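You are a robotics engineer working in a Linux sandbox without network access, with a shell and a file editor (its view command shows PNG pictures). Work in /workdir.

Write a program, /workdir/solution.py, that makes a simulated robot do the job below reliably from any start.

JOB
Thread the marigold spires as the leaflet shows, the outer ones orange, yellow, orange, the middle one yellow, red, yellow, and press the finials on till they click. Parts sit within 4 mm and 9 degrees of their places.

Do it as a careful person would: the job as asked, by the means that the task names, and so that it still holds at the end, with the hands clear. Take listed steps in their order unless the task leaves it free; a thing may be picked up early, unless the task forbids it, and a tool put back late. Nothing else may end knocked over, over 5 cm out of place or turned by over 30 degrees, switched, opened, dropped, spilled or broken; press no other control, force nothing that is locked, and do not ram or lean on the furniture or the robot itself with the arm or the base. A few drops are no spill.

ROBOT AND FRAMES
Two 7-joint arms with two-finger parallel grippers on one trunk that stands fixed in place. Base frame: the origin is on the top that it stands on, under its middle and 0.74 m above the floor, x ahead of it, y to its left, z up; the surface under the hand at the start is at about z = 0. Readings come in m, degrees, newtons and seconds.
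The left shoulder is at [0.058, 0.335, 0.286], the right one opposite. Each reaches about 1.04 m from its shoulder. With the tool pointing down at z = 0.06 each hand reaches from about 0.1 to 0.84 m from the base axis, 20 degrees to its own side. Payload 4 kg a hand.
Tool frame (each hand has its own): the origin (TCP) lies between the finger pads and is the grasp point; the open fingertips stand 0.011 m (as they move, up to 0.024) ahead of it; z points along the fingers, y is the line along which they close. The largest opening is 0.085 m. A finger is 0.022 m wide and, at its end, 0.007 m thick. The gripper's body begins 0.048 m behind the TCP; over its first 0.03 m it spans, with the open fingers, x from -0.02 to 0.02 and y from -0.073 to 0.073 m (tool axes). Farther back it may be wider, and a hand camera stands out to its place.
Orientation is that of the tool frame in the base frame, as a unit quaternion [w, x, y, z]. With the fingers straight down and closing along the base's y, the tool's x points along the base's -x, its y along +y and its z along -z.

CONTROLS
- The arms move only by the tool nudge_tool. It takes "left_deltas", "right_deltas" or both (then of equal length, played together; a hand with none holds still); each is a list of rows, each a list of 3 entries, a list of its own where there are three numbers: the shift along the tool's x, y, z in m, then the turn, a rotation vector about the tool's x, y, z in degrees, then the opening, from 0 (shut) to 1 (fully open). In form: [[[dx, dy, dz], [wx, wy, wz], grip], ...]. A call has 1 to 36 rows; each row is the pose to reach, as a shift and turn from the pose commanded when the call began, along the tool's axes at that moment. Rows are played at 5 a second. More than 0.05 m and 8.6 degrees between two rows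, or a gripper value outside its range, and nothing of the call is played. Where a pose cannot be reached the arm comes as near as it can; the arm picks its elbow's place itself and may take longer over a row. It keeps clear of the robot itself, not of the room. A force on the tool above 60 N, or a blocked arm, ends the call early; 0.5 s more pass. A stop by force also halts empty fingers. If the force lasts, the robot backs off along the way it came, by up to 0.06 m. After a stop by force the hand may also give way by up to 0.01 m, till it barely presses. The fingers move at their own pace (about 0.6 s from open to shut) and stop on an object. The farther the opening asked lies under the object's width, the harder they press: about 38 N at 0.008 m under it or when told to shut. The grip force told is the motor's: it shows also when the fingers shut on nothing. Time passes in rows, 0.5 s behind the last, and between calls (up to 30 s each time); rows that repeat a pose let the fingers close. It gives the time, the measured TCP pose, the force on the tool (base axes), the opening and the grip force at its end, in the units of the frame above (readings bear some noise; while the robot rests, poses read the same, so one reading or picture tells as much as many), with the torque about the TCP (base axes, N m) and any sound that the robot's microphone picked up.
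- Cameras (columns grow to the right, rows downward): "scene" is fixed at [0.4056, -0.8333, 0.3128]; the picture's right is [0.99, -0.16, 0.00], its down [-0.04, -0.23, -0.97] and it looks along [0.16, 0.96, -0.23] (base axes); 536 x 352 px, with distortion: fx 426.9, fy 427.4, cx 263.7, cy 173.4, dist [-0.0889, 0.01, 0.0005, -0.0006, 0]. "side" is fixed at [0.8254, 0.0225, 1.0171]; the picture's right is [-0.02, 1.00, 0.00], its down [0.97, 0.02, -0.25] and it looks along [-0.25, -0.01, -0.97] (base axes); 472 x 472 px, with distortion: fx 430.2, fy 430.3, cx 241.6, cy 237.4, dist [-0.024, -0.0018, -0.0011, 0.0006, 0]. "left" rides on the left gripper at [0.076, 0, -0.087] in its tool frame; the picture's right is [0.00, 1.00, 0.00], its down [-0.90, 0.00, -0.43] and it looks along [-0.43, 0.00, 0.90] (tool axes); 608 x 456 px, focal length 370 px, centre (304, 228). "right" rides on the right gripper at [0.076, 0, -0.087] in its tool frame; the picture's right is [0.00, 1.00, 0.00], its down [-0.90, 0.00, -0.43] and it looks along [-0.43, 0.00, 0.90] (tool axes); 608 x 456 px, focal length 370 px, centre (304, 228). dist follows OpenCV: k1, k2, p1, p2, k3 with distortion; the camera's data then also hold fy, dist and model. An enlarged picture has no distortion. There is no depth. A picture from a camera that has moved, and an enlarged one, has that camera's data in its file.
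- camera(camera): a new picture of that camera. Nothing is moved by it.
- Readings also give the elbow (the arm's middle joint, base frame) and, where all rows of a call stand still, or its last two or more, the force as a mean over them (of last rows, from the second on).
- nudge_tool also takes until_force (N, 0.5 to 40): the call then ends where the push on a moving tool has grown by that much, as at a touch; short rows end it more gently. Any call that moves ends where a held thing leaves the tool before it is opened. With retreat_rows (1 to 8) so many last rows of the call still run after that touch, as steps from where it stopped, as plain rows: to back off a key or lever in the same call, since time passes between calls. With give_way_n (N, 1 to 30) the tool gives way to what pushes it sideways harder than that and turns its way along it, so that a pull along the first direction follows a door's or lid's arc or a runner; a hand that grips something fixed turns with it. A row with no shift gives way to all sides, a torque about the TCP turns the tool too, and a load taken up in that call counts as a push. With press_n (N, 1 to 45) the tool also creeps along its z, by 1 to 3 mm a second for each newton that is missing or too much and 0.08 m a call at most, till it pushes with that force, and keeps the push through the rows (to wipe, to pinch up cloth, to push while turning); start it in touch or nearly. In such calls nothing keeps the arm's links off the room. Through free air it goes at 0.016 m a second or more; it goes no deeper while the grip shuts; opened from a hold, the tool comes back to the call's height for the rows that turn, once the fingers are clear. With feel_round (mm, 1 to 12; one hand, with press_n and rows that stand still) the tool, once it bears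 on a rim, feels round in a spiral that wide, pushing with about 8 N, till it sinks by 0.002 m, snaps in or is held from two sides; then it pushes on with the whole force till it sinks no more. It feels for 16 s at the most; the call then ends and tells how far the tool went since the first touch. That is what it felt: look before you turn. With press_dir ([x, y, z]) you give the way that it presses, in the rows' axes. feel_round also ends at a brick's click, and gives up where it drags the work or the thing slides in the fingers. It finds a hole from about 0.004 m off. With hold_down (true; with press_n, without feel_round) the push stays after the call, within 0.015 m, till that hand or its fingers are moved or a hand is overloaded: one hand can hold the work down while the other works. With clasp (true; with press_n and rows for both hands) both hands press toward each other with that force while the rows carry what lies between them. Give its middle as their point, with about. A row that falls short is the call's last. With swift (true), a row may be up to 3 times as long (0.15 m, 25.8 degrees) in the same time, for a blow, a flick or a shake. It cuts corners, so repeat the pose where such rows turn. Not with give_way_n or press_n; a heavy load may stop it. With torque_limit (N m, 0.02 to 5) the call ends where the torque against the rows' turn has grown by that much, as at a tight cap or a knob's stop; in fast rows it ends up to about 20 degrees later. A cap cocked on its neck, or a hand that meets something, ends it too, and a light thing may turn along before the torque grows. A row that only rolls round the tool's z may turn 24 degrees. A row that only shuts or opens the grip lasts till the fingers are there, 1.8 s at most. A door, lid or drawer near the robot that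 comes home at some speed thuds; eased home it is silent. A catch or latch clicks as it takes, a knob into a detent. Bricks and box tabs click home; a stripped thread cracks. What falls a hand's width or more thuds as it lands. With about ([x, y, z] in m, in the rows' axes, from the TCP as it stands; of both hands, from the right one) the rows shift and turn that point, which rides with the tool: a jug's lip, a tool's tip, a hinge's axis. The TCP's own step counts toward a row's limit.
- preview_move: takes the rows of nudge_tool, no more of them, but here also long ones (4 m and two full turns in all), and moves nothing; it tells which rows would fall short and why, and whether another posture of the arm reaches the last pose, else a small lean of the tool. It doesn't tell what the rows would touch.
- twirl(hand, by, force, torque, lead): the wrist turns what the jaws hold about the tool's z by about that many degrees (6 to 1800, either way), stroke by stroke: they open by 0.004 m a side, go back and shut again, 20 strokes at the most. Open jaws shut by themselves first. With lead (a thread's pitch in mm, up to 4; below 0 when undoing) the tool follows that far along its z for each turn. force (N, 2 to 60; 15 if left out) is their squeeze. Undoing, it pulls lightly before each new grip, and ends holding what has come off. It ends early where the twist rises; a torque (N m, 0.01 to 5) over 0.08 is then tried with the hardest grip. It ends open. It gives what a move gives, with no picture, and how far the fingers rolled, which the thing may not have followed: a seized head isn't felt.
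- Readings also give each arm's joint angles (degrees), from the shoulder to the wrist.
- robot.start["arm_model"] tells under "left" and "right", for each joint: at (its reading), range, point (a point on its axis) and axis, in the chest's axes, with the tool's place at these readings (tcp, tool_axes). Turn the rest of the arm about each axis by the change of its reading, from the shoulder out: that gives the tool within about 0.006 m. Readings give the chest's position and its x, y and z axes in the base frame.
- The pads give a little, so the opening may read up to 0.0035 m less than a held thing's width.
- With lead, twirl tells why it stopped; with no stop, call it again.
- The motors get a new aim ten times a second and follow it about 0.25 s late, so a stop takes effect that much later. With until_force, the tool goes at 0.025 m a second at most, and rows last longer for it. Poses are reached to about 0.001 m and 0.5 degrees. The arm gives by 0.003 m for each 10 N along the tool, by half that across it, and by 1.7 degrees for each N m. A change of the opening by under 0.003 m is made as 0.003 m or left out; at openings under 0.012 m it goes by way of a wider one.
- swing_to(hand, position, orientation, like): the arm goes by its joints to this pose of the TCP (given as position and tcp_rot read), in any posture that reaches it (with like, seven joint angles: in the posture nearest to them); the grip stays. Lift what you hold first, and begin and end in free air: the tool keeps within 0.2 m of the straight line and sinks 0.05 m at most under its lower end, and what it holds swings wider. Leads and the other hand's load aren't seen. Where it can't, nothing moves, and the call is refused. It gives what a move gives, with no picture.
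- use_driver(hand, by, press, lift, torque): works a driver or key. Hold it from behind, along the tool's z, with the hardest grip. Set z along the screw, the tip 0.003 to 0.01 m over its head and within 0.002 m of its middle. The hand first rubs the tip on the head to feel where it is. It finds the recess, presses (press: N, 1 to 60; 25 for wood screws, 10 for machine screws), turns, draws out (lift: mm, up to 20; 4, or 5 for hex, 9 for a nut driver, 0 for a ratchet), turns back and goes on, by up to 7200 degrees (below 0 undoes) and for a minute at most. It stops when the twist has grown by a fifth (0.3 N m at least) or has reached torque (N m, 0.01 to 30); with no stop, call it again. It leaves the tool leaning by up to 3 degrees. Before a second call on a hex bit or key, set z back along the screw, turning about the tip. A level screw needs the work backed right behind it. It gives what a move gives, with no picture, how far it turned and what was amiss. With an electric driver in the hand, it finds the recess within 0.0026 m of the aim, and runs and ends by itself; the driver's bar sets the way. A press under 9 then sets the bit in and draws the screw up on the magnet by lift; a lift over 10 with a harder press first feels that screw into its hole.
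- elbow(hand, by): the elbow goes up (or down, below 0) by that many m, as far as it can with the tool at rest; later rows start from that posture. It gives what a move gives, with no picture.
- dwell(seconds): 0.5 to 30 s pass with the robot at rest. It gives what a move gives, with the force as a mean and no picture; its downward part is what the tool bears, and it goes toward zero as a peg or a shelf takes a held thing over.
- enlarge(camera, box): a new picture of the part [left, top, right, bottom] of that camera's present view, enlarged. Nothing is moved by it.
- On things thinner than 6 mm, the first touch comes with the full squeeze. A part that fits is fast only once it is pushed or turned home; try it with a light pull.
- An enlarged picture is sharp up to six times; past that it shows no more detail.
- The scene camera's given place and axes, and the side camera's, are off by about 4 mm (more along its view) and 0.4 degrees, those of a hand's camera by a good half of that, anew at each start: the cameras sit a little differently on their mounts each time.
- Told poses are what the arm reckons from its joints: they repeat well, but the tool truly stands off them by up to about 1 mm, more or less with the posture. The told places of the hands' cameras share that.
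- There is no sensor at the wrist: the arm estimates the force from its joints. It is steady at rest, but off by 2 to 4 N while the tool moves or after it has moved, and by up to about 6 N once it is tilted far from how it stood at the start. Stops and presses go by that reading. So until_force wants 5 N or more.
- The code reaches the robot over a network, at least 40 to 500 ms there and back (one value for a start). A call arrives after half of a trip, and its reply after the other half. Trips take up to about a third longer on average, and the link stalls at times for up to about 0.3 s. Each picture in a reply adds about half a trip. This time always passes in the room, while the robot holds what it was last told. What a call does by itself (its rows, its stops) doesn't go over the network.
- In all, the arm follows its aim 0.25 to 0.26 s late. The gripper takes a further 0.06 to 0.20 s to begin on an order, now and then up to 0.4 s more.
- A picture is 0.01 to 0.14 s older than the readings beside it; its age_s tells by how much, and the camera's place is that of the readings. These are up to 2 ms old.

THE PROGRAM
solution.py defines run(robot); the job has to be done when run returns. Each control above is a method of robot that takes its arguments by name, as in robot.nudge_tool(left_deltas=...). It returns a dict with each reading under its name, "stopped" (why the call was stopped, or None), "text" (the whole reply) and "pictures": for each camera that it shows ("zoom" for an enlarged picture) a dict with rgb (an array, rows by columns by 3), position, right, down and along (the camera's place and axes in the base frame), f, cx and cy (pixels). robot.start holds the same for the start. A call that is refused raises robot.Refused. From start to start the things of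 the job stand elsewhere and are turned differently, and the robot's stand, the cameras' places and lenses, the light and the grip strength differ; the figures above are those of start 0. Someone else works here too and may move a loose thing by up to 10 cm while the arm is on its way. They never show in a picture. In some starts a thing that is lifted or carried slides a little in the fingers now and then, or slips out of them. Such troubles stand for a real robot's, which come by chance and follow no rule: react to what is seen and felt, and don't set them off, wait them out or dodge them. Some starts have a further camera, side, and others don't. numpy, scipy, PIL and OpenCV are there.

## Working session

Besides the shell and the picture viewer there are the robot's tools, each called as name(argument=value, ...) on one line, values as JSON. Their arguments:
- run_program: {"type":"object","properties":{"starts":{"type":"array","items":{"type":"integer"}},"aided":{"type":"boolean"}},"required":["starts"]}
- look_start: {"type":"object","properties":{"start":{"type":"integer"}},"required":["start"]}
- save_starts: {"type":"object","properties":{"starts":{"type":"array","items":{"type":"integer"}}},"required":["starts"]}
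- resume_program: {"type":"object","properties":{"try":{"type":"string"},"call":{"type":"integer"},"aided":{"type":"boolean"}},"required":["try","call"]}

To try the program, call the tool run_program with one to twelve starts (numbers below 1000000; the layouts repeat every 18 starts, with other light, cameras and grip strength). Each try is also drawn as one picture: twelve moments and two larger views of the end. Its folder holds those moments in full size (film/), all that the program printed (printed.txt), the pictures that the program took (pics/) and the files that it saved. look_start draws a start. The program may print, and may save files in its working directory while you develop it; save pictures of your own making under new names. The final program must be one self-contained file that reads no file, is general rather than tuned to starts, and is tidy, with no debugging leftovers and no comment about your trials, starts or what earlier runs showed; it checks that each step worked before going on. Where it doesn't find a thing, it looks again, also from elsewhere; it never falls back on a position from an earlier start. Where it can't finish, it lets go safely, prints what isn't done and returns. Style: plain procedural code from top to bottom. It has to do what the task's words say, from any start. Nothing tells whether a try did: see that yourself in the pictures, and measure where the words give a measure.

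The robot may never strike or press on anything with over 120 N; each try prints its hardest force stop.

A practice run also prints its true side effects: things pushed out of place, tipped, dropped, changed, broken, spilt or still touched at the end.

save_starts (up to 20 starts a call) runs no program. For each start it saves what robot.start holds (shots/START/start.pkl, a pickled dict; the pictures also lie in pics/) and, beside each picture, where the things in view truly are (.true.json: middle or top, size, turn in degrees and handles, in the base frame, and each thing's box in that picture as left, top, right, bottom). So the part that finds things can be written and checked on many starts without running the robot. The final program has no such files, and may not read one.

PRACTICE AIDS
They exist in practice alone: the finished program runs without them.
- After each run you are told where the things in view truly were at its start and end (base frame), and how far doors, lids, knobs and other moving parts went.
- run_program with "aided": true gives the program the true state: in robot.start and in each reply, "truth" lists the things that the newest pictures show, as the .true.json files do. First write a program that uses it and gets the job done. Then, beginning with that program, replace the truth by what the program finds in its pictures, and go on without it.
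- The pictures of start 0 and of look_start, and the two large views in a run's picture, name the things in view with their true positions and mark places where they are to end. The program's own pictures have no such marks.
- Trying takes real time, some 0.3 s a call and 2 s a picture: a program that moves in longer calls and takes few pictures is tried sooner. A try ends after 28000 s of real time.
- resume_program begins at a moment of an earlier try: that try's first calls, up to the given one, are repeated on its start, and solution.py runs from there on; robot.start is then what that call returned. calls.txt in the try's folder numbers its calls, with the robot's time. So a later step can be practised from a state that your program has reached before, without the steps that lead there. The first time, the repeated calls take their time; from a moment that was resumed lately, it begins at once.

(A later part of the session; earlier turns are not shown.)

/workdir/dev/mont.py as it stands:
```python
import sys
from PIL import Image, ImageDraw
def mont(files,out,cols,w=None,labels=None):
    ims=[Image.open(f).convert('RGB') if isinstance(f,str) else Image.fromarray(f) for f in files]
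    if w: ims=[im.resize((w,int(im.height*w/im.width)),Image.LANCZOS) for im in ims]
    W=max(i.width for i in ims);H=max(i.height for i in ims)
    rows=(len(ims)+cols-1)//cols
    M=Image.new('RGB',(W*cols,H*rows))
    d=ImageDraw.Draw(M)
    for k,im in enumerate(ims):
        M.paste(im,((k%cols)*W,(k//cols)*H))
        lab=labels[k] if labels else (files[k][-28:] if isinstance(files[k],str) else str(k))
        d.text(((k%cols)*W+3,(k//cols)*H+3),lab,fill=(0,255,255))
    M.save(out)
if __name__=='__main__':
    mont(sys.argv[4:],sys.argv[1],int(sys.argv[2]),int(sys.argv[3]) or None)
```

View /workdir/dev/m1.png

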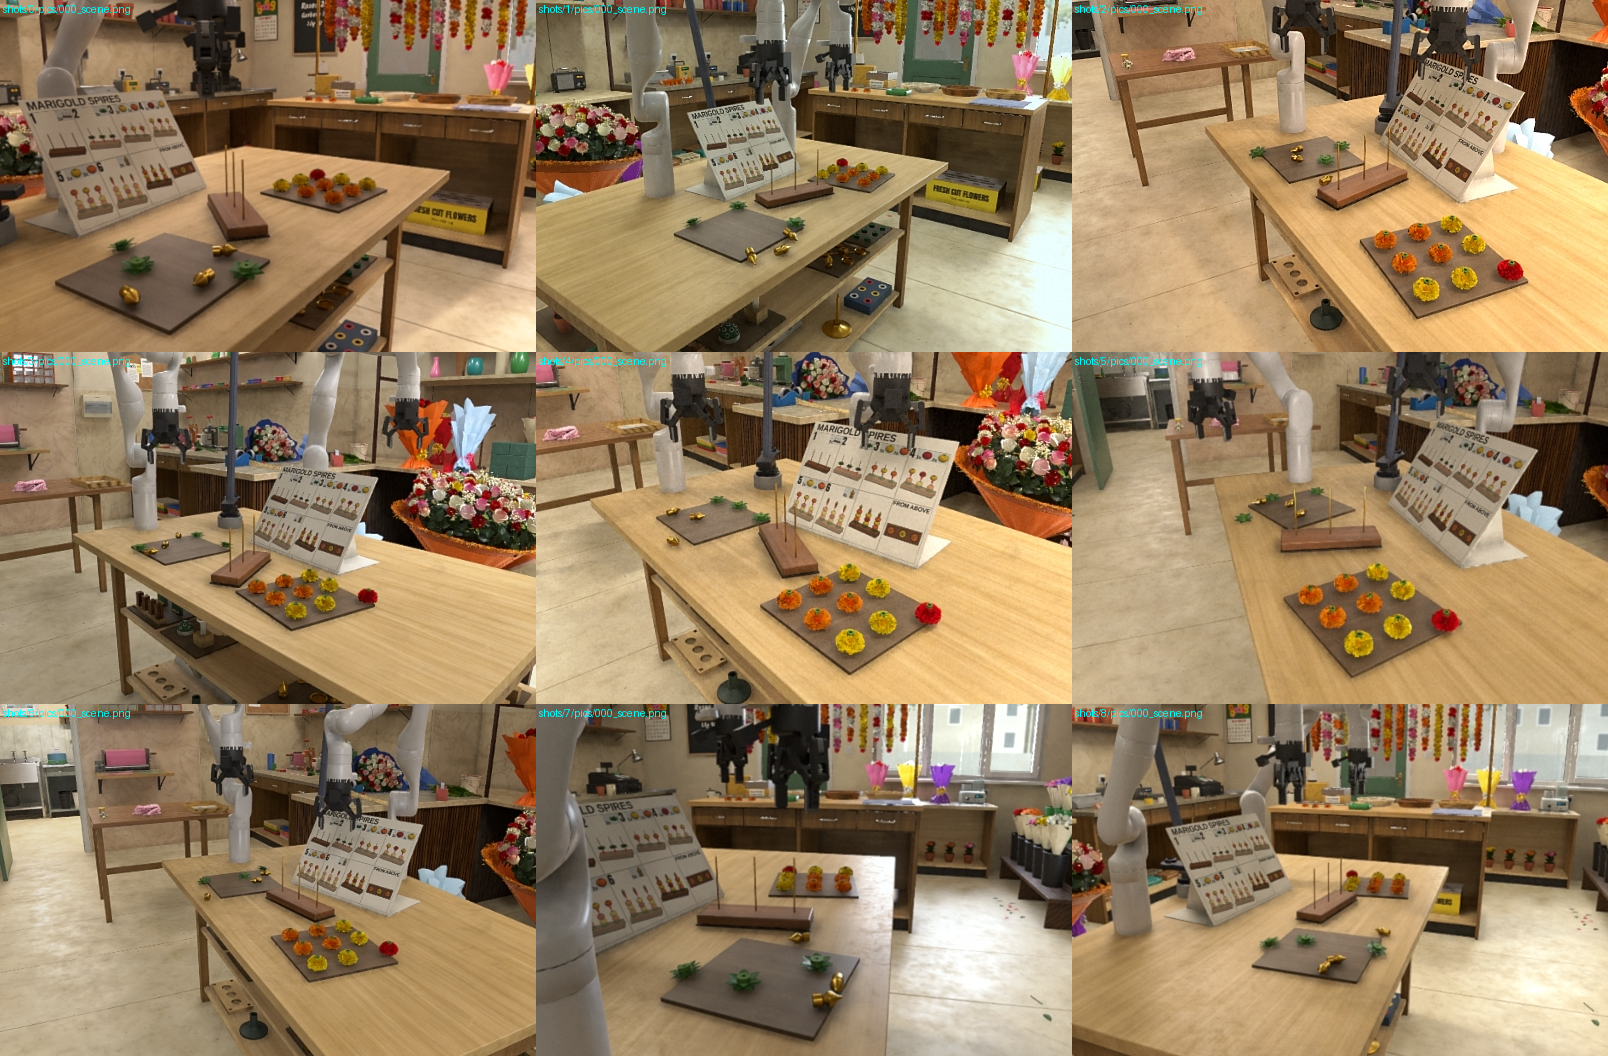

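View /workdir/dev/m2.png

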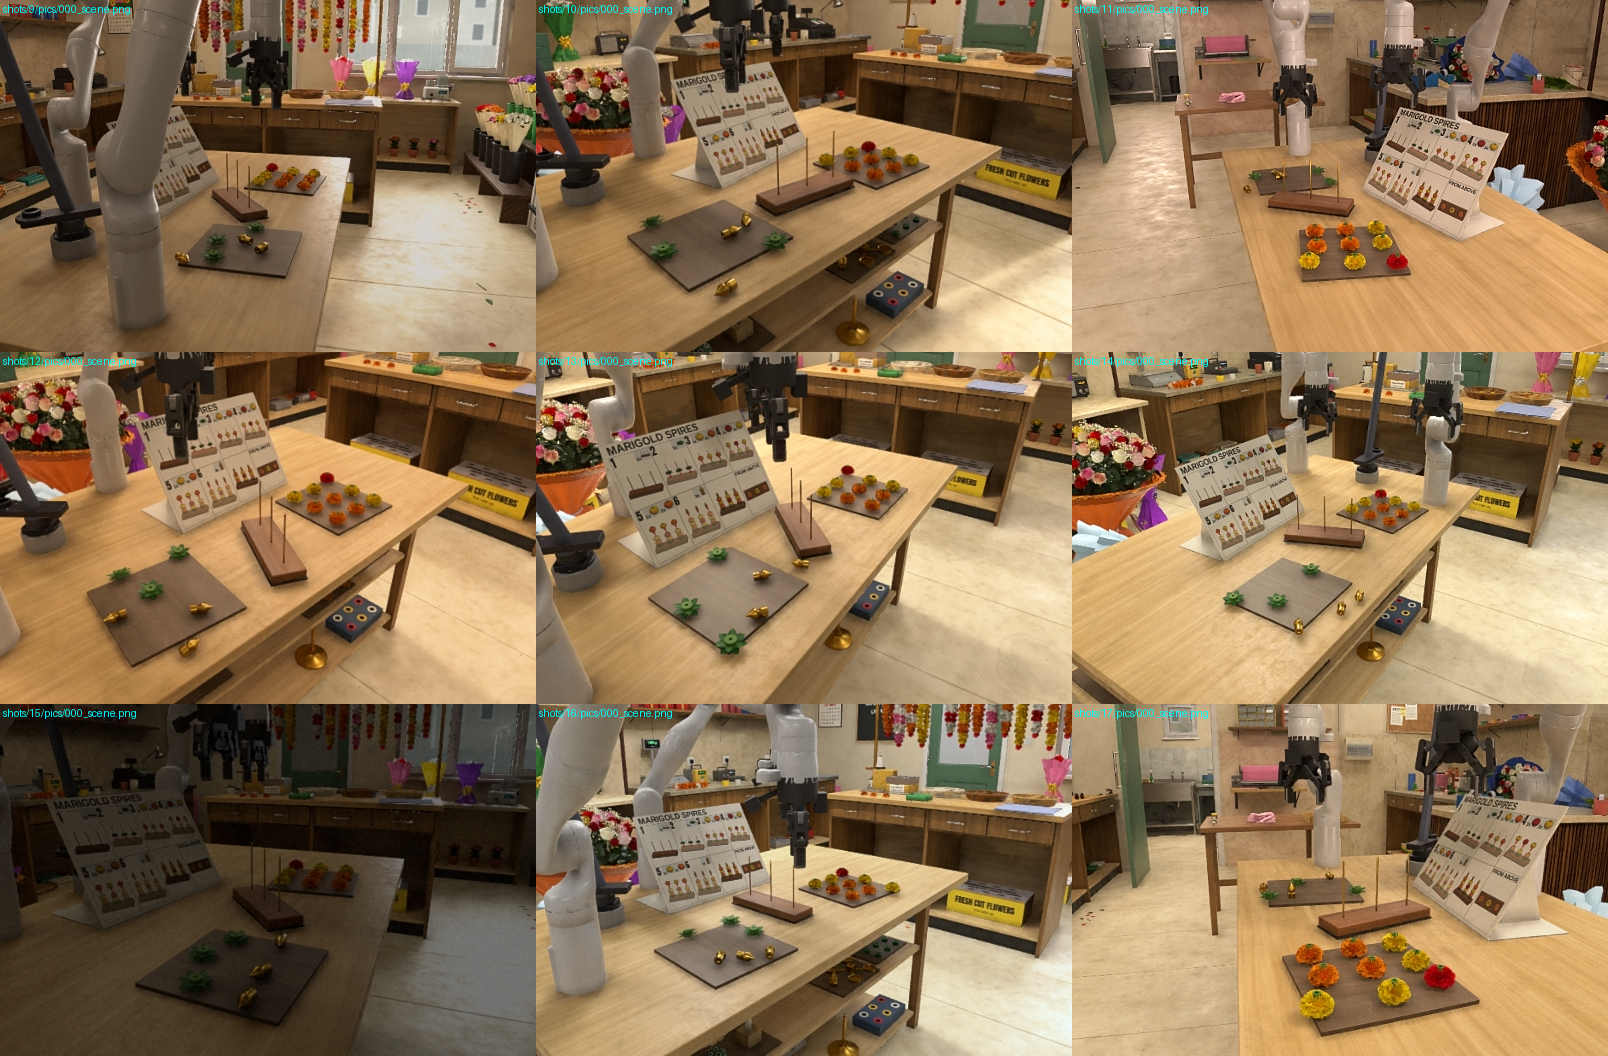

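View /workdir/dev/m3.png

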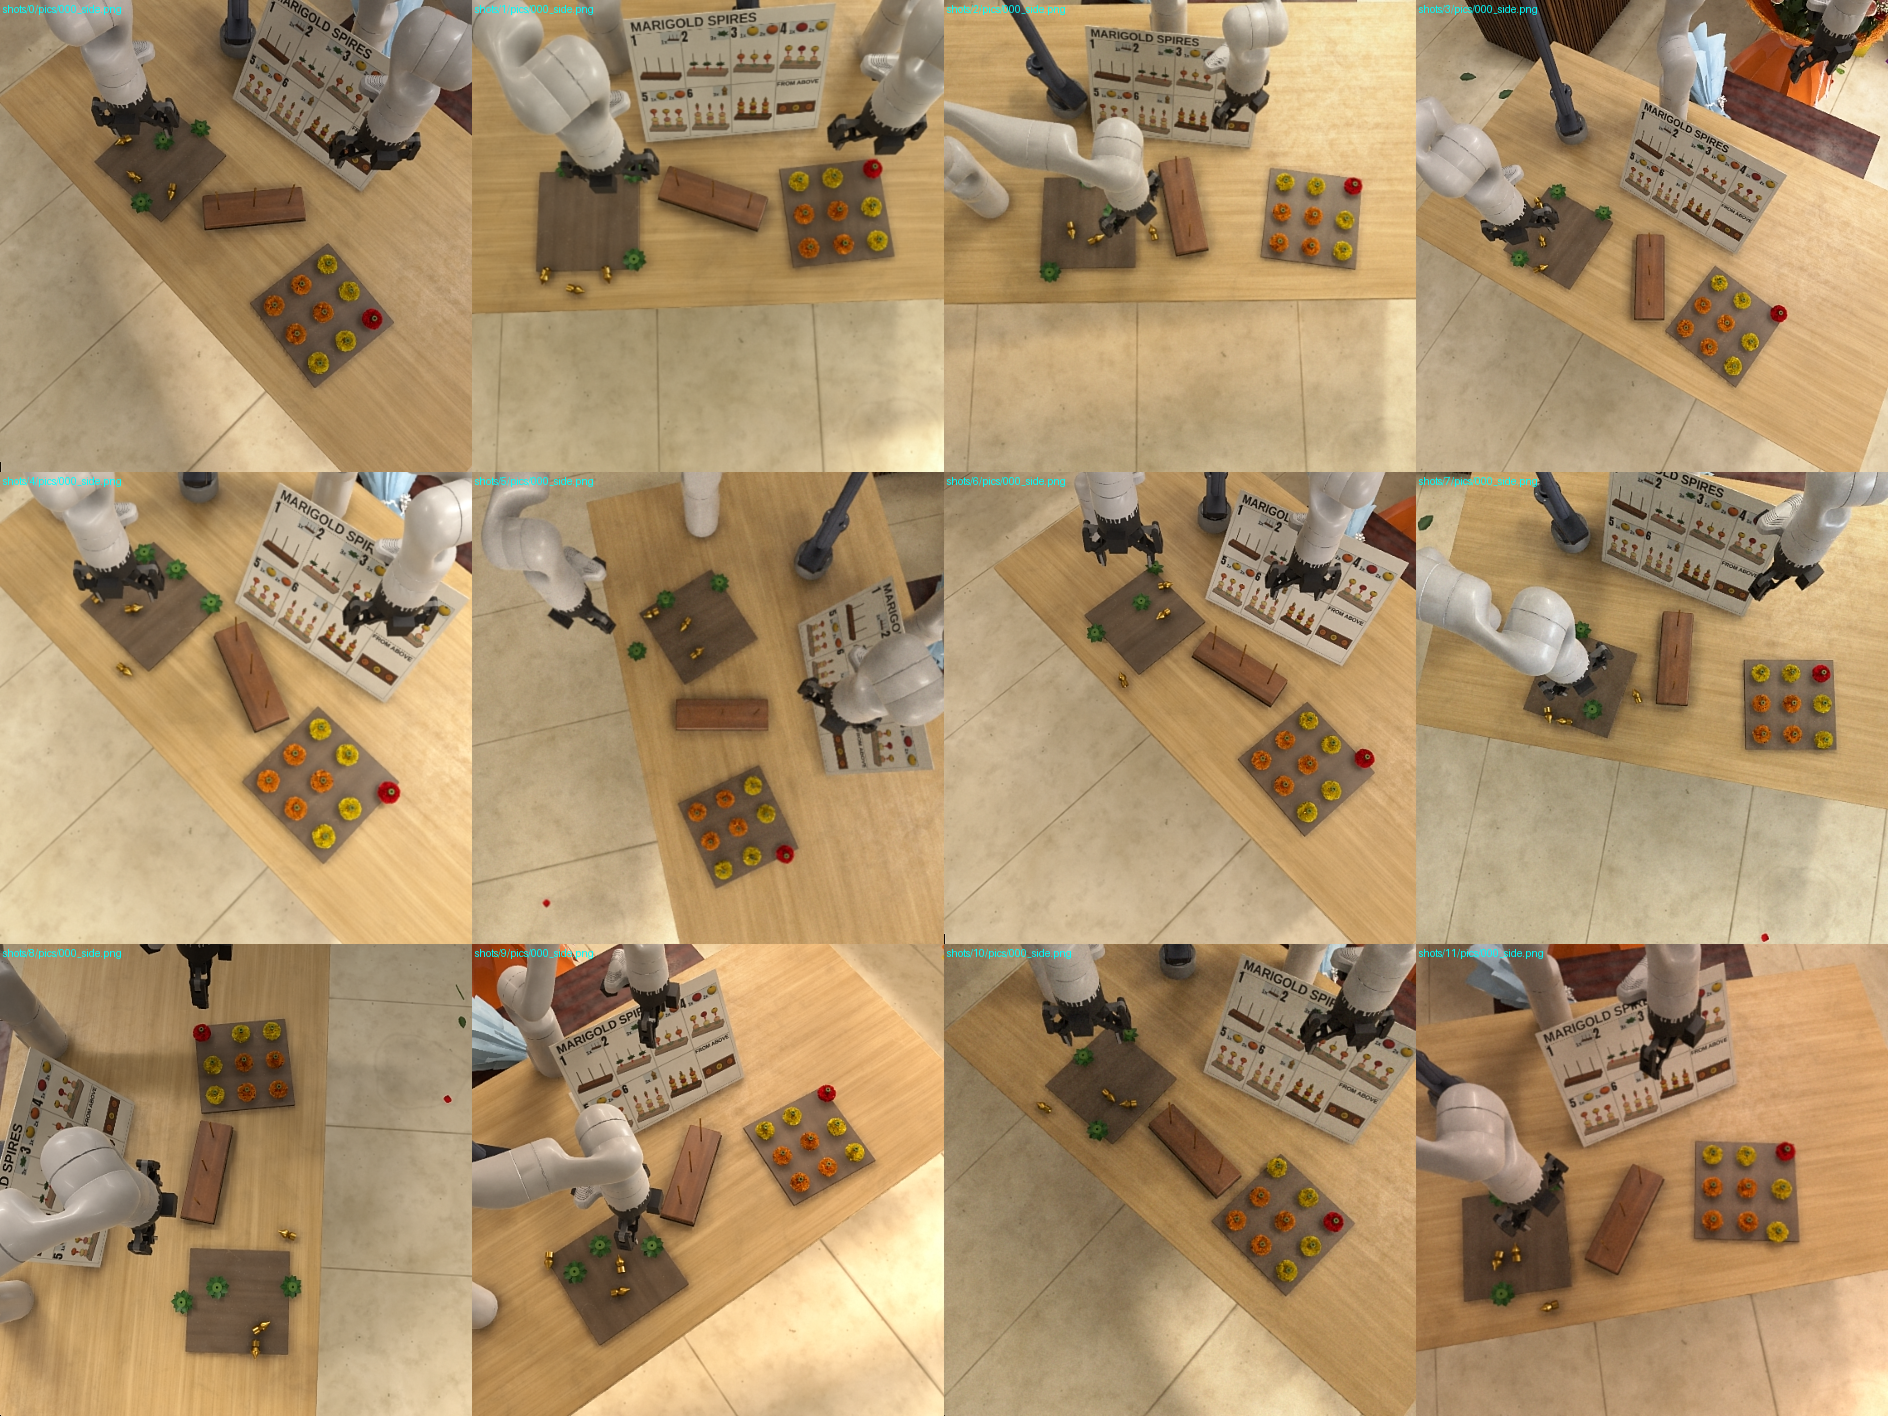

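```bash
cd /workdir; cat > solution.py <<'E'
def run(robot):
    for box in ([630-472,0,840-472,150],[160,20,260,90],[250,10,350,80],[160,80,260,145],[250,70,360,140]):
        r=robot.enlarge(camera='side',box=box)
        print(r['text'], r['pictures']['zoom']['rgb'].shape, {k:v for k,v in r['pictures']['zoom'].items() if k!='rgb'})
    for box in ([185,160,265,225],[300,160,410,270],[60,250,150,305]):
        r=robot.enlarge(camera='side',box=box)
    for box in ([215,140,305,215],[290,150,365,200],[200,225,280,275]):
        r=robot.enlarge(camera='scene',box=box)
E
cat > dev/truth.py <<'E'
import json,glob,pickle,sys
import numpy as np
def truth(s):
    T={}
    for f in glob.glob(f'shots/{s}/pics/*.true.json'):
        for t in json.load(open(f))['things']:
            T[(t['name'],tuple(t['centre']))]=t
    return [T[k] for k in sorted(T)]
if __name__=='__main__':
  for s in range(18):
    d=pickle.load(open(f'shots/{s}/start.pkl','rb'))
    print('---',s,list(d['pictures']),d['left_position'],d['left_tcp_rot'],d['right_position'],d['right_tcp_rot'],d['chest position'], d['arm_model']['left']['point'][1], d['arm_model']['right']['point'][1])
    T=truth(s)
    for n in ('teak','leaf','brass','marigold'):
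        print('  ',n,' '.join('%s(%.3f,%.3f,%.3f|%d,%d)'%(t['name'][0],*t['centre'],t['yaw'],t['tilt']) if n!='marigold' else '%s(%.2f,%.2f%s)'%(t['name'][0],*t['centre'][:2],'' if t['tilt']==0 and t['centre'][2]==.024 else '|%.3f %d'%(t['centre'][2],t['tilt'])) for t in T if n in t['name']))
E
python3 dev/truth.py
```

```text
--- 0 ['scene', 'right', 'left', 'side'] [0.4851, 0.246, 0.2869] [0.001, 0.0, 1.0, 0.0] [0.4276, -0.1697, 0.2847] [-0.001, 0.001, 1.0, 0.0] [-0.0001, -0.0, 0.2859] [0.058, 0.335, 0.0] [0.0591, -0.3353, 0.0]
   teak t(0.487,0.048,0.075|97,0)
   leaf l(0.271,-0.092,0.014|-61,18) l(0.309,-0.185,0.016|81,0) l(0.478,-0.229,0.016|-139,0)
   brass b(0.314,-0.289,0.018|-161,87) b(0.409,-0.254,0.018|133,87) b(0.452,-0.156,0.018|-109,87)
   marigold o(0.68,0.16) o(0.72,0.10) o(0.74,0.21) o(0.79,0.15) r(0.75,0.32) y(0.63,0.22) y(0.69,0.27) y(0.80,0.26) y(0.85,0.20)
--- 1 ['scene', 'right', 'left', 'side'] [0.4283, 0.1668, 0.3229] [-0.001, 0.0, 1.0, 0.0] [0.4792, -0.2565, 0.3352] [0.001, 0.0, 1.0, 0.001] [0.0001, -0.0, 0.2857] [0.0595, 0.3354, 0.0] [0.057, -0.3345, 0.0]
   teak t(0.437,-0.096,0.075|70,0)
   leaf l(0.354,-0.444,0.015|-156,22) l(0.368,-0.284,0.016|-80,0) l(0.578,-0.282,0.016|-166,0)
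   brass b(0.611,-0.490,0.012|17,115) b(0.612,-0.345,0.011|-21,118) b(0.642,-0.416,0.010|163,87)
   marigold o(0.48,0.19) o(0.48,0.11) o(0.56,0.20) o(0.56,0.12) r(0.38,0.28) y(0.40,0.19) y(0.41,0.11) y(0.47,0.27) y(0.55,0.28)
--- 2 ['scene', 'right', 'left', 'side'] [0.4233, 0.1788, 0.3075] [0.0, 0.0, 1.0, 0.0] [0.4381, -0.1393, 0.3541] [0.0, 0.0, 1.0, 0.0] [-0.0, 0.0, 0.2858] [0.0589, 0.3353, 0.0] [0.0599, -0.3354, 0.0]
   teak t(0.426,0.006,0.075|145,0)
   leaf l(0.201,-0.115,0.016|-44,0) l(0.309,-0.349,0.013|165,17) l(0.313,-0.132,0.016|83,0)
   brass b(0.272,-0.239,0.018|-135,87) b(0.332,-0.208,0.019|172,85) b(0.420,-0.096,0.010|-118,87)
   marigold o(0.62,0.17) o(0.67,0.10) o(0.68,0.22) o(0.73,0.15) r(0.70,0.35) y(0.57,0.23) y(0.64,0.28) y(0.75,0.26) y(0.80,0.20)
--- 3 ['scene', 'right', 'left', 'side'] [0.2541, 0.6099, 0.3495] [0.001, 0.0, 1.0, 0.001] [0.4418, -0.1279, 0.3015] [0.0, 0.0, 1.0, 0.0] [-0.0001, 0.0, 0.2859] [0.0546, 0.3298, 0.0] [0.0601, -0.3354, 0.0]
   teak t(0.547,0.110,0.075|163,0)
   leaf l(0.209,-0.092,0.016|50,0) l(0.319,0.028,0.014|160,18) l(0.389,-0.243,0.016|124,0)
   brass b(0.237,-0.153,0.018|123,86) b(0.352,-0.168,0.018|-75,87) b(0.436,-0.187,0.018|-159,85)
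   marigold o(0.67,0.23) o(0.72,0.16) o(0.74,0.28) o(0.78,0.21) r(0.75,0.42) y(0.63,0.29) y(0.69,0.34) y(0.80,0.32) y(0.85,0.26)
--- 4 ['scene', 'right', 'left', 'side'] [0.516, 0.3556, 0.2667] [0.0, 0.001, 1.0, 0.0] [0.4496, -0.0965, 0.2614] [0.0, 0.0, 1.0, 0.0] [0.0, 0.0001, 0.2857] [0.0622, 0.3349, 0.0] [0.0612, -0.3352, 0.0]
   teak t(0.518,0.132,0.075|-157,0)
   leaf l(0.207,-0.125,0.016|-59,0) l(0.251,-0.046,0.016|81,0) l(0.340,0.039,0.016|44,0)
   brass b(0.321,-0.224,0.019|-41,87) b(0.354,-0.140,0.019|-81,87) b(0.507,-0.152,0.010|-24,87)
   marigold o(0.70,0.23) o(0.76,0.17) o(0.76,0.28) o(0.81,0.23) r(0.78,0.42) y(0.64,0.28) y(0.70,0.34) y(0.81,0.34) y(0.87,0.28)
--- 5 ['scene', 'right', 'left', 'side'] [0.4179, 0.191, 0.3276] [0.0, 0.0, 1.0, 0.0] [0.4987, -0.3349, 0.2444] [0.0, 0.0, 1.0, 0.0] [-0.0001, 0.0001, 0.2858] [0.0591, 0.3353, 0.0] [0.0566, -0.3342, 0.0]
   teak t(0.503,0.013,0.075|122,0)
   leaf l(0.195,-0.187,0.016|163,0) l(0.314,-0.288,0.016|70,0) l(0.478,-0.277,0.008|142,0)
   brass b(0.349,-0.203,0.019|178,87) b(0.371,-0.299,0.019|148,87) b(0.395,-0.132,0.019|-22,87)
   marigold o(0.69,0.14) o(0.73,0.20) o(0.76,0.09) o(0.80,0.16) r(0.73,0.34) y(0.62,0.18) y(0.66,0.25) y(0.78,0.27) y(0.84,0.23)
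--- 6 ['scene', 'right', 'left', 'side'] [0.4294, 0.1639, 0.255] [0.0, 0.0, 1.0, 0.0] [0.4175, -0.1926, 0.3427] [0.0, 0.0, 1.0, 0.001] [-0.0, 0.0001, 0.2859] [0.0595, 0.3354, 0.0] [0.0578, -0.3349, 0.0]
   teak t(0.499,0.069,0.075|-124,0)
   leaf l(0.188,-0.171,0.014|19,20) l(0.305,-0.202,0.016|97,0) l(0.404,-0.321,0.013|-29,16)
   brass b(0.249,-0.135,0.018|1,87) b(0.346,-0.141,0.018|-151,87) b(0.536,-0.238,0.011|125,85)
   marigold o(0.69,0.18) o(0.75,0.12) o(0.76,0.23) o(0.81,0.17) r(0.74,0.37) y(0.64,0.24) y(0.70,0.29) y(0.81,0.28) y(0.87,0.22)
--- 7 ['scene', 'right', 'left', 'side'] [0.4894, 0.2365, 0.3075] [0.0, 0.0, 1.0, 0.0] [0.4215, -0.184, 0.2784] [0.0, 0.0, 1.0, 0.0] [-0.0001, -0.0001, 0.2859] [0.0582, 0.3351, 0.0] [0.0587, -0.3352, 0.0]
   teak t(0.450,0.033,0.075|141,0)
   leaf l(0.243,-0.130,0.013|64,17) l(0.310,-0.214,0.016|-85,0) l(0.439,-0.223,0.016|25,0)
   brass b(0.387,-0.327,0.018|77,87) b(0.422,-0.302,0.018|-29,87) b(0.473,-0.108,0.010|-100,87)
   marigold o(0.68,0.15) o(0.72,0.21) o(0.74,0.10) o(0.79,0.17) r(0.70,0.32) y(0.61,0.19) y(0.66,0.26) y(0.77,0.28) y(0.85,0.22)
--- 8 ['scene', 'right', 'left', 'side'] [0.4968, 0.3076, 0.3386] [0.0, -0.001, 1.0, 0.0] [0.4426, -0.125, 0.3438] [0.001, 0.0, 1.0, 0.0] [-0.0001, 0.0002, 0.2859] [0.0567, 0.3342, 0.0] [0.0606, -0.3353, 0.0]
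   teak t(0.499,0.009,0.075|83,0)
   leaf l(0.464,-0.308,0.013|92,15) l(0.543,-0.268,0.016|10,0) l(0.718,-0.256,0.015|65,22)
   brass b(0.641,-0.404,0.018|12,87) b(0.654,-0.352,0.018|135,87) b(0.702,-0.134,0.010|-109,87)
   marigold o(0.57,0.30) o(0.58,0.22) o(0.65,0.31) o(0.66,0.23) r(0.46,0.37) y(0.49,0.28) y(0.51,0.20) y(0.56,0.38) y(0.64,0.39)
--- 9 ['scene', 'right', 'left', 'side'] [0.3814, 0.2581, 0.3369] [0.001, -0.001, 1.0, -0.002] [0.4331, -0.1524, 0.3362] [-0.001, 0.0, 1.0, 0.0] [0.0001, -0.0001, 0.2857] [0.0645, 0.327, 0.0] [0.0597, -0.3354, 0.0]
   teak t(0.479,0.074,0.075|-96,0)
   leaf l(0.262,-0.212,0.016|135,0) l(0.304,-0.141,0.016|160,0) l(0.423,-0.122,0.016|-63,0)
   brass b(0.196,-0.199,0.019|102,86) b(0.359,-0.175,0.019|-68,87) b(0.376,-0.237,0.019|-158,87)
   marigold o(0.69,0.16) o(0.74,0.09) o(0.75,0.21) o(0.80,0.14) r(0.78,0.35) y(0.64,0.22) y(0.70,0.27) y(0.81,0.26) y(0.86,0.20)
--- 10 ['scene', 'right', 'left', 'side'] [0.474, 0.266, 0.3202] [0.0, 0.0, 1.0, 0.0] [0.4253, -0.1749, 0.3118] [0.0, 0.0, 1.0, 0.0] [-0.0, -0.0, 0.2857] [0.0569, 0.3344, 0.0] [0.0589, -0.3353, 0.0]
   teak t(0.553,0.010,0.075|-141,0)
   leaf l(0.221,-0.142,0.014|37,17) l(0.283,-0.259,0.016|-170,0) l(0.489,-0.224,0.016|130,0)
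   brass b(0.402,-0.192,0.019|-63,85) b(0.414,-0.363,0.010|145,87) b(0.424,-0.148,0.018|172,87)
   marigold o(0.68,0.16) o(0.73,0.10) o(0.74,0.21) o(0.79,0.15) r(0.75,0.32) y(0.61,0.20) y(0.69,0.27) y(0.80,0.26) y(0.85,0.20)
--- 11 ['scene', 'right', 'left', 'side'] [0.4864, 0.2431, 0.3302] [0.001, 0.0, 1.0, 0.0] [0.4497, -0.0963, 0.2627] [0.0, 0.0, 1.0, 0.0] [-0.0001, 0.0001, 0.2858] [0.0575, 0.3348, 0.0] [0.061, -0.3353, 0.0]
   teak t(0.535,0.005,0.075|100,0)
   leaf l(0.265,-0.123,0.016|47,0) l(0.342,-0.031,0.015|1,21) l(0.418,-0.290,0.016|84,0)
   brass b(0.362,-0.242,0.018|-166,87) b(0.383,-0.202,0.018|-123,87) b(0.517,-0.252,0.010|-49,87)
   marigold o(0.66,0.18) o(0.70,0.11) o(0.72,0.22) o(0.77,0.16) r(0.75,0.35) y(0.61,0.25) y(0.68,0.29) y(0.79,0.27) y(0.84,0.17)
--- 12 ['scene', 'right', 'left', 'side'] [0.4031, 0.2215, 0.3554] [0.002, -0.002, 1.0, 0.002] [0.4259, -0.1731, 0.3235] [0.0, 0.0, 1.0, 0.0] [0.0001, 0.0, 0.2856] [0.0568, 0.3343, 0.0] [0.0593, -0.3353, 0.0]
   teak t(0.568,-0.024,0.075|109,0)
   leaf l(0.241,-0.139,0.015|49,21) l(0.324,-0.191,0.016|-3,0) l(0.353,-0.053,0.016|-10,0)
   brass b(0.277,-0.273,0.018|-41,87) b(0.431,-0.331,0.011|-30,85) b(0.438,-0.243,0.018|113,87)
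   marigold o(0.69,0.17) o(0.74,0.11) o(0.75,0.22) o(0.80,0.16) r(0.74,0.36) y(0.63,0.23) y(0.69,0.28) y(0.81,0.27) y(0.86,0.21)
--- 13 ['scene', 'right', 'left', 'side'] [0.4434, 0.3148, 0.2507] [0.002, 0.0, 1.0, 0.0] [0.4438, -0.1206, 0.3145] [0.0, 0.0, 1.0, 0.0] [0.0001, -0.0, 0.2858] [0.0644, 0.3331, 0.0] [0.06, -0.3354, 0.0]
   teak t(0.532,0.100,0.075|95,0)
   leaf l(0.252,-0.163,0.016|-167,0) l(0.314,0.012,0.016|-50,0) l(0.332,-0.268,0.016|-132,0)
   brass b(0.383,-0.207,0.019|90,85) b(0.410,-0.090,0.018|-100,87) b(0.497,-0.054,0.010|-112,87)
   marigold o(0.70,0.23) o(0.76,0.17) o(0.76,0.28) o(0.81,0.23) r(0.77,0.44) y(0.64,0.28) y(0.70,0.34) y(0.81,0.34) y(0.87,0.28)
--- 14 ['scene', 'right', 'left', 'side'] [0.3989, 0.4266, 0.3519] [0.0, 0.0, 1.0, 0.0] [0.3763, 0.0097, 0.3028] [0.0, 0.0, 1.0, 0.0] [0.0001, -0.0, 0.2858] [0.0616, 0.3351, 0.0] [0.0639, -0.3337, 0.0]
   teak t(0.544,0.149,0.075|112,0)
   leaf l(0.735,0.233,0.016|59,0) l(0.898,0.248,0.016|137,0) l(0.950,0.149,0.016|-12,0)
   brass b(0.767,0.405,0.010|-69,87) b(0.826,0.390,0.010|-68,87) b(0.945,0.348,0.019|39,84)
   marigold o(0.27,0.21) o(0.27,0.29) o(0.34,0.20) o(0.35,0.28) r(0.15,0.15) y(0.18,0.22) y(0.20,0.30) y(0.26,0.13) y(0.33,0.12)
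--- 15 ['scene', 'right', 'left', 'side'] [0.4026, 0.2223, 0.2987] [0.0, 0.0, 1.0, 0.0] [0.4521, -0.0843, 0.3129] [0.0, 0.0, 1.0, 0.0] [0.0001, -0.0, 0.2858] [0.0586, 0.3352, 0.0] [0.0617, -0.3351, 0.0]
   teak t(0.514,0.012,0.075|-47,0)
   leaf l(0.510,-0.266,0.016|-158,0) l(0.534,-0.187,0.016|-133,0) l(0.548,-0.355,0.016|-5,0)
   brass b(0.621,-0.176,0.019|102,87) b(0.628,-0.298,0.019|67,87) b(0.641,-0.379,0.019|90,87)
   marigold o(0.56,0.29) o(0.57,0.21) o(0.64,0.30) o(0.65,0.22) r(0.47,0.39) y(0.48,0.29) y(0.49,0.21) y(0.56,0.37) y(0.64,0.38)
--- 16 ['scene', 'right', 'left', 'side'] [0.5017, 0.2091, 0.2593] [0.001, 0.0, 1.0, 0.0] [0.4991, -0.3356, 0.2592] [0.001, 0.001, 1.0, 0.0] [-0.0001, -0.0, 0.2858] [0.0584, 0.3351, 0.0] [0.0563, -0.3339, 0.0]
   teak t(0.456,0.058,0.075|135,0)
   leaf l(0.242,-0.120,0.013|84,16) l(0.344,-0.050,0.016|52,0) l(0.407,-0.124,0.016|-122,0)
   brass b(0.336,-0.262,0.019|-102,87) b(0.392,-0.269,0.019|147,87) b(0.444,-0.245,0.019|-95,87)
   marigold o(0.66,0.17) o(0.70,0.10) o(0.72,0.22) o(0.77,0.15) r(0.72,0.36) y(0.61,0.23) y(0.67,0.28) y(0.78,0.27) y(0.85,0.17)
--- 17 ['scene', 'right', 'left', 'side'] [0.4887, 0.2388, 0.2929] [0.001, 0.0, 1.0, 0.0] [0.4343, -0.149, 0.2569] [-0.001, -0.001, 1.0, 0.0] [0.0001, -0.0, 0.2859] [0.0576, 0.3348, 0.0] [0.0599, -0.3354, 0.0]
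   teak t(0.502,0.090,0.075|153,0)
   leaf l(0.339,-0.052,0.016|104,0) l(0.355,-0.236,0.016|169,0) l(0.502,-0.215,0.016|-37,0)
   brass b(0.258,-0.189,0.019|-132,87) b(0.435,-0.296,0.010|-42,87) b(0.467,-0.171,0.029|132,0)
   marigold o(0.69,0.14) o(0.74,0.20) o(0.75,0.09) o(0.80,0.15) r(0.71,0.30) y(0.63,0.19) y(0.68,0.25) y(0.79,0.26) y(0.88,0.19)
```

run_program(starts=[1], aided=true)

```text
start 1: the program ran to its end; ended at 3 s after 11 calls; force stops 0; side effects: none; picture: runs/002_start1/film.png
truly, at the start (base frame, m): teak plinth middle [0.437, -0.096, 0.075], turned 70.0 degrees; leaf ring middle [0.354, -0.444, 0.015], turned -156.0 degrees; leaf ring middle [0.368, -0.284, 0.016], turned -80.0 degrees; leaf ring middle [0.578, -0.282, 0.016], turned -166.0 degrees; orange silk marigold middle [0.564, 0.121, 0.024], turned -176.0 degrees; yellow silk marigold middle [0.552, 0.28, 0.024], turned -136.0 degrees; orange silk marigold middle [0.558, 0.2, 0.024], turned -96.0 degrees; yellow silk marigold middle [0.472, 0.274, 0.024], turned -56.0 degrees; red silk marigold middle [0.379, 0.285, 0.024], turned -75.0 degrees; yellow silk marigold middle [0.405, 0.108, 0.024], turned 24.0 degrees; orange silk marigold middle [0.485, 0.114, 0.024], turned 64.0 degrees; yellow silk marigold middle [0.399, 0.188, 0.024], turned 104.0 degrees; orange silk marigold middle [0.478, 0.194, 0.024], turned 144.0 degrees; brass finial middle [0.611, -0.49, 0.012], turned 17.0 degrees; brass finial middle [0.642, -0.416, 0.01], turned 163.0 degrees; brass finial middle [0.612, -0.345, 0.011], turned -21.0 degrees
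truly, at the end (base frame, m): teak plinth middle [0.437, -0.096, 0.075], turned 70.0 degrees; leaf ring middle [0.354, -0.444, 0.015], turned -156.0 degrees; leaf ring middle [0.368, -0.284, 0.016], turned -80.0 degrees; leaf ring middle [0.578, -0.282, 0.016], turned -166.0 degrees; orange silk marigold middle [0.564, 0.121, 0.024], turned -176.0 degrees; yellow silk marigold middle [0.552, 0.28, 0.024], turned -136.0 degrees; orange silk marigold middle [0.558, 0.2, 0.024], turned -96.0 degrees; yellow silk marigold middle [0.472, 0.274, 0.024], turned -56.0 degrees; red silk marigold middle [0.379, 0.285, 0.024], turned -75.0 degrees; yellow silk marigold middle [0.405, 0.108, 0.024], turned 24.0 degrees; orange silk marigold middle [0.485, 0.114, 0.024], turned 64.0 degrees; yellow silk marigold middle [0.399, 0.188, 0.024], turned 104.0 degrees; orange silk marigold middle [0.478, 0.194, 0.024], turned 144.0 degrees; brass finial middle [0.611, -0.49, 0.012], turned 17.0 degrees; brass finial middle [0.642, -0.416, 0.01], turned 163.0 degrees; brass finial middle [0.612, -0.345, 0.011], turned -21.0 degrees
2.23 times; it has an f, cx and cy of its own (472, 472, 3) {'position': array([ 0.7246, -0.1041,  1.0924]), 'right': array([0.0347, 0.9994, 0.    ]), 'down': array([ 0.9834, -0.0341, -0.1783]), 'along': array([-0.1782,  0.0062, -0.984 ]), 'f': 1054.3, 'cx': 187.9, 'cy': 549.3, 'age_s': 0.075}
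4.69 times; it has an f, cx and cy of its own (472, 472, 3) {'position': array([ 0.7246, -0.1041,  1.0924]), 'right': array([0.0347, 0.9994, 0.    ]), 'down': array([ 0.9834, -0.0341, -0.1783]), 'along': array([-0.1782,  0.0062, -0.984 ]), 'f': 2215.7, 'cx': 385.3, 'cy': 1094.8, 'age_s': 0.079}
4.69 times; it has an f, cx and cy of its own (472, 472, 3) {'position': array([ 0.7246, -0.1041,  1.0924]), 'right': array([0.0347, 0.9994, 0.    ]), 'down': array([ 0.9834, -0.0341, -0.1783]), 'along': array([-0.1782,  0.0062, -0.984 ]), 'f': 2215.7, 'cx': -39.5, 'cy': 1142.3, 'age_s': 0.092}
4.71 times; it has an f, cx and cy of its own (472, 472, 3) {'position': array([ 0.7246, -0.1041,  1.0924]), 'right': array([0.0347, 0.9994, 0.    ]), 'down': array([ 0.9834, -0.0341, -0.1783]), 'along': array([-0.1782,  0.0062, -0.984 ]), 'f': 2223.0, 'cx': 385.4, 'cy': 824.9, 'age_s': 0.105}
4.28 times; it has an f, cx and cy of its own (472, 472, 3) {'position': array([ 0.7246, -0.1041,  1.0924]), 'right': array([0.0347, 0.9994, 0.    ]), 'down': array([ 0.9834, -0.0341, -0.1783]), 'along': array([-0.1782,  0.0062, -0.984 ]), 'f': 2018.8, 'cx': -36.0, 'cy': 803.2, 'age_s': 0.098}
```

```bash
cd /workdir; ls -R runs; cat runs/002_start1/calls.txt; python3 dev/mont.py dev/m1.png 2 800 $(ls runs/002_start1/pics/*zoom*.png | sed -n 2,5p); python3 dev/mont.py dev/m2.png 3 536 $(ls runs/002_start1/pics/*zoom*.png | sed -n 6,11p)
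```

```text
runs:
002_start1

runs/002_start1:
calls.txt
film
film.png
pics
printed.txt
solution.py

runs/002_start1/film:
00_0s.png
01_0s.png
02_0s.png
03_0s.png
04_0s.png
05_0s.png
06_3s.png
07_3s.png
08_3s.png
09_3s.png
10_3s.png
11_3s.png

runs/002_start1/pics:
000_left.json
000_left.png
000_right.json
000_right.png
000_scene.json
000_scene.png
000_side.json
000_side.png
001_zoom.json
001_zoom.png
002_zoom.json
002_zoom.png
003_zoom.json
003_zoom.png
004_zoom.json
004_zoom.png
005_zoom.json
005_zoom.png
006_zoom.json
006_zoom.png
007_zoom.json
007_zoom.png
008_zoom.json
008_zoom.png
009_zoom.json
009_zoom.png
010_zoom.json
010_zoom.png
011_zoom.json
011_zoom.png
1 0.1 s enlarge
2 0.4 s enlarge
3 0.7 s enlarge
4 1.0 s enlarge
5 1.2 s enlarge
6 1.5 s enlarge
7 1.8 s enlarge
8 2.0 s enlarge
9 2.3 s enlarge
10 2.6 s enlarge
11 2.9 s enlarge
```

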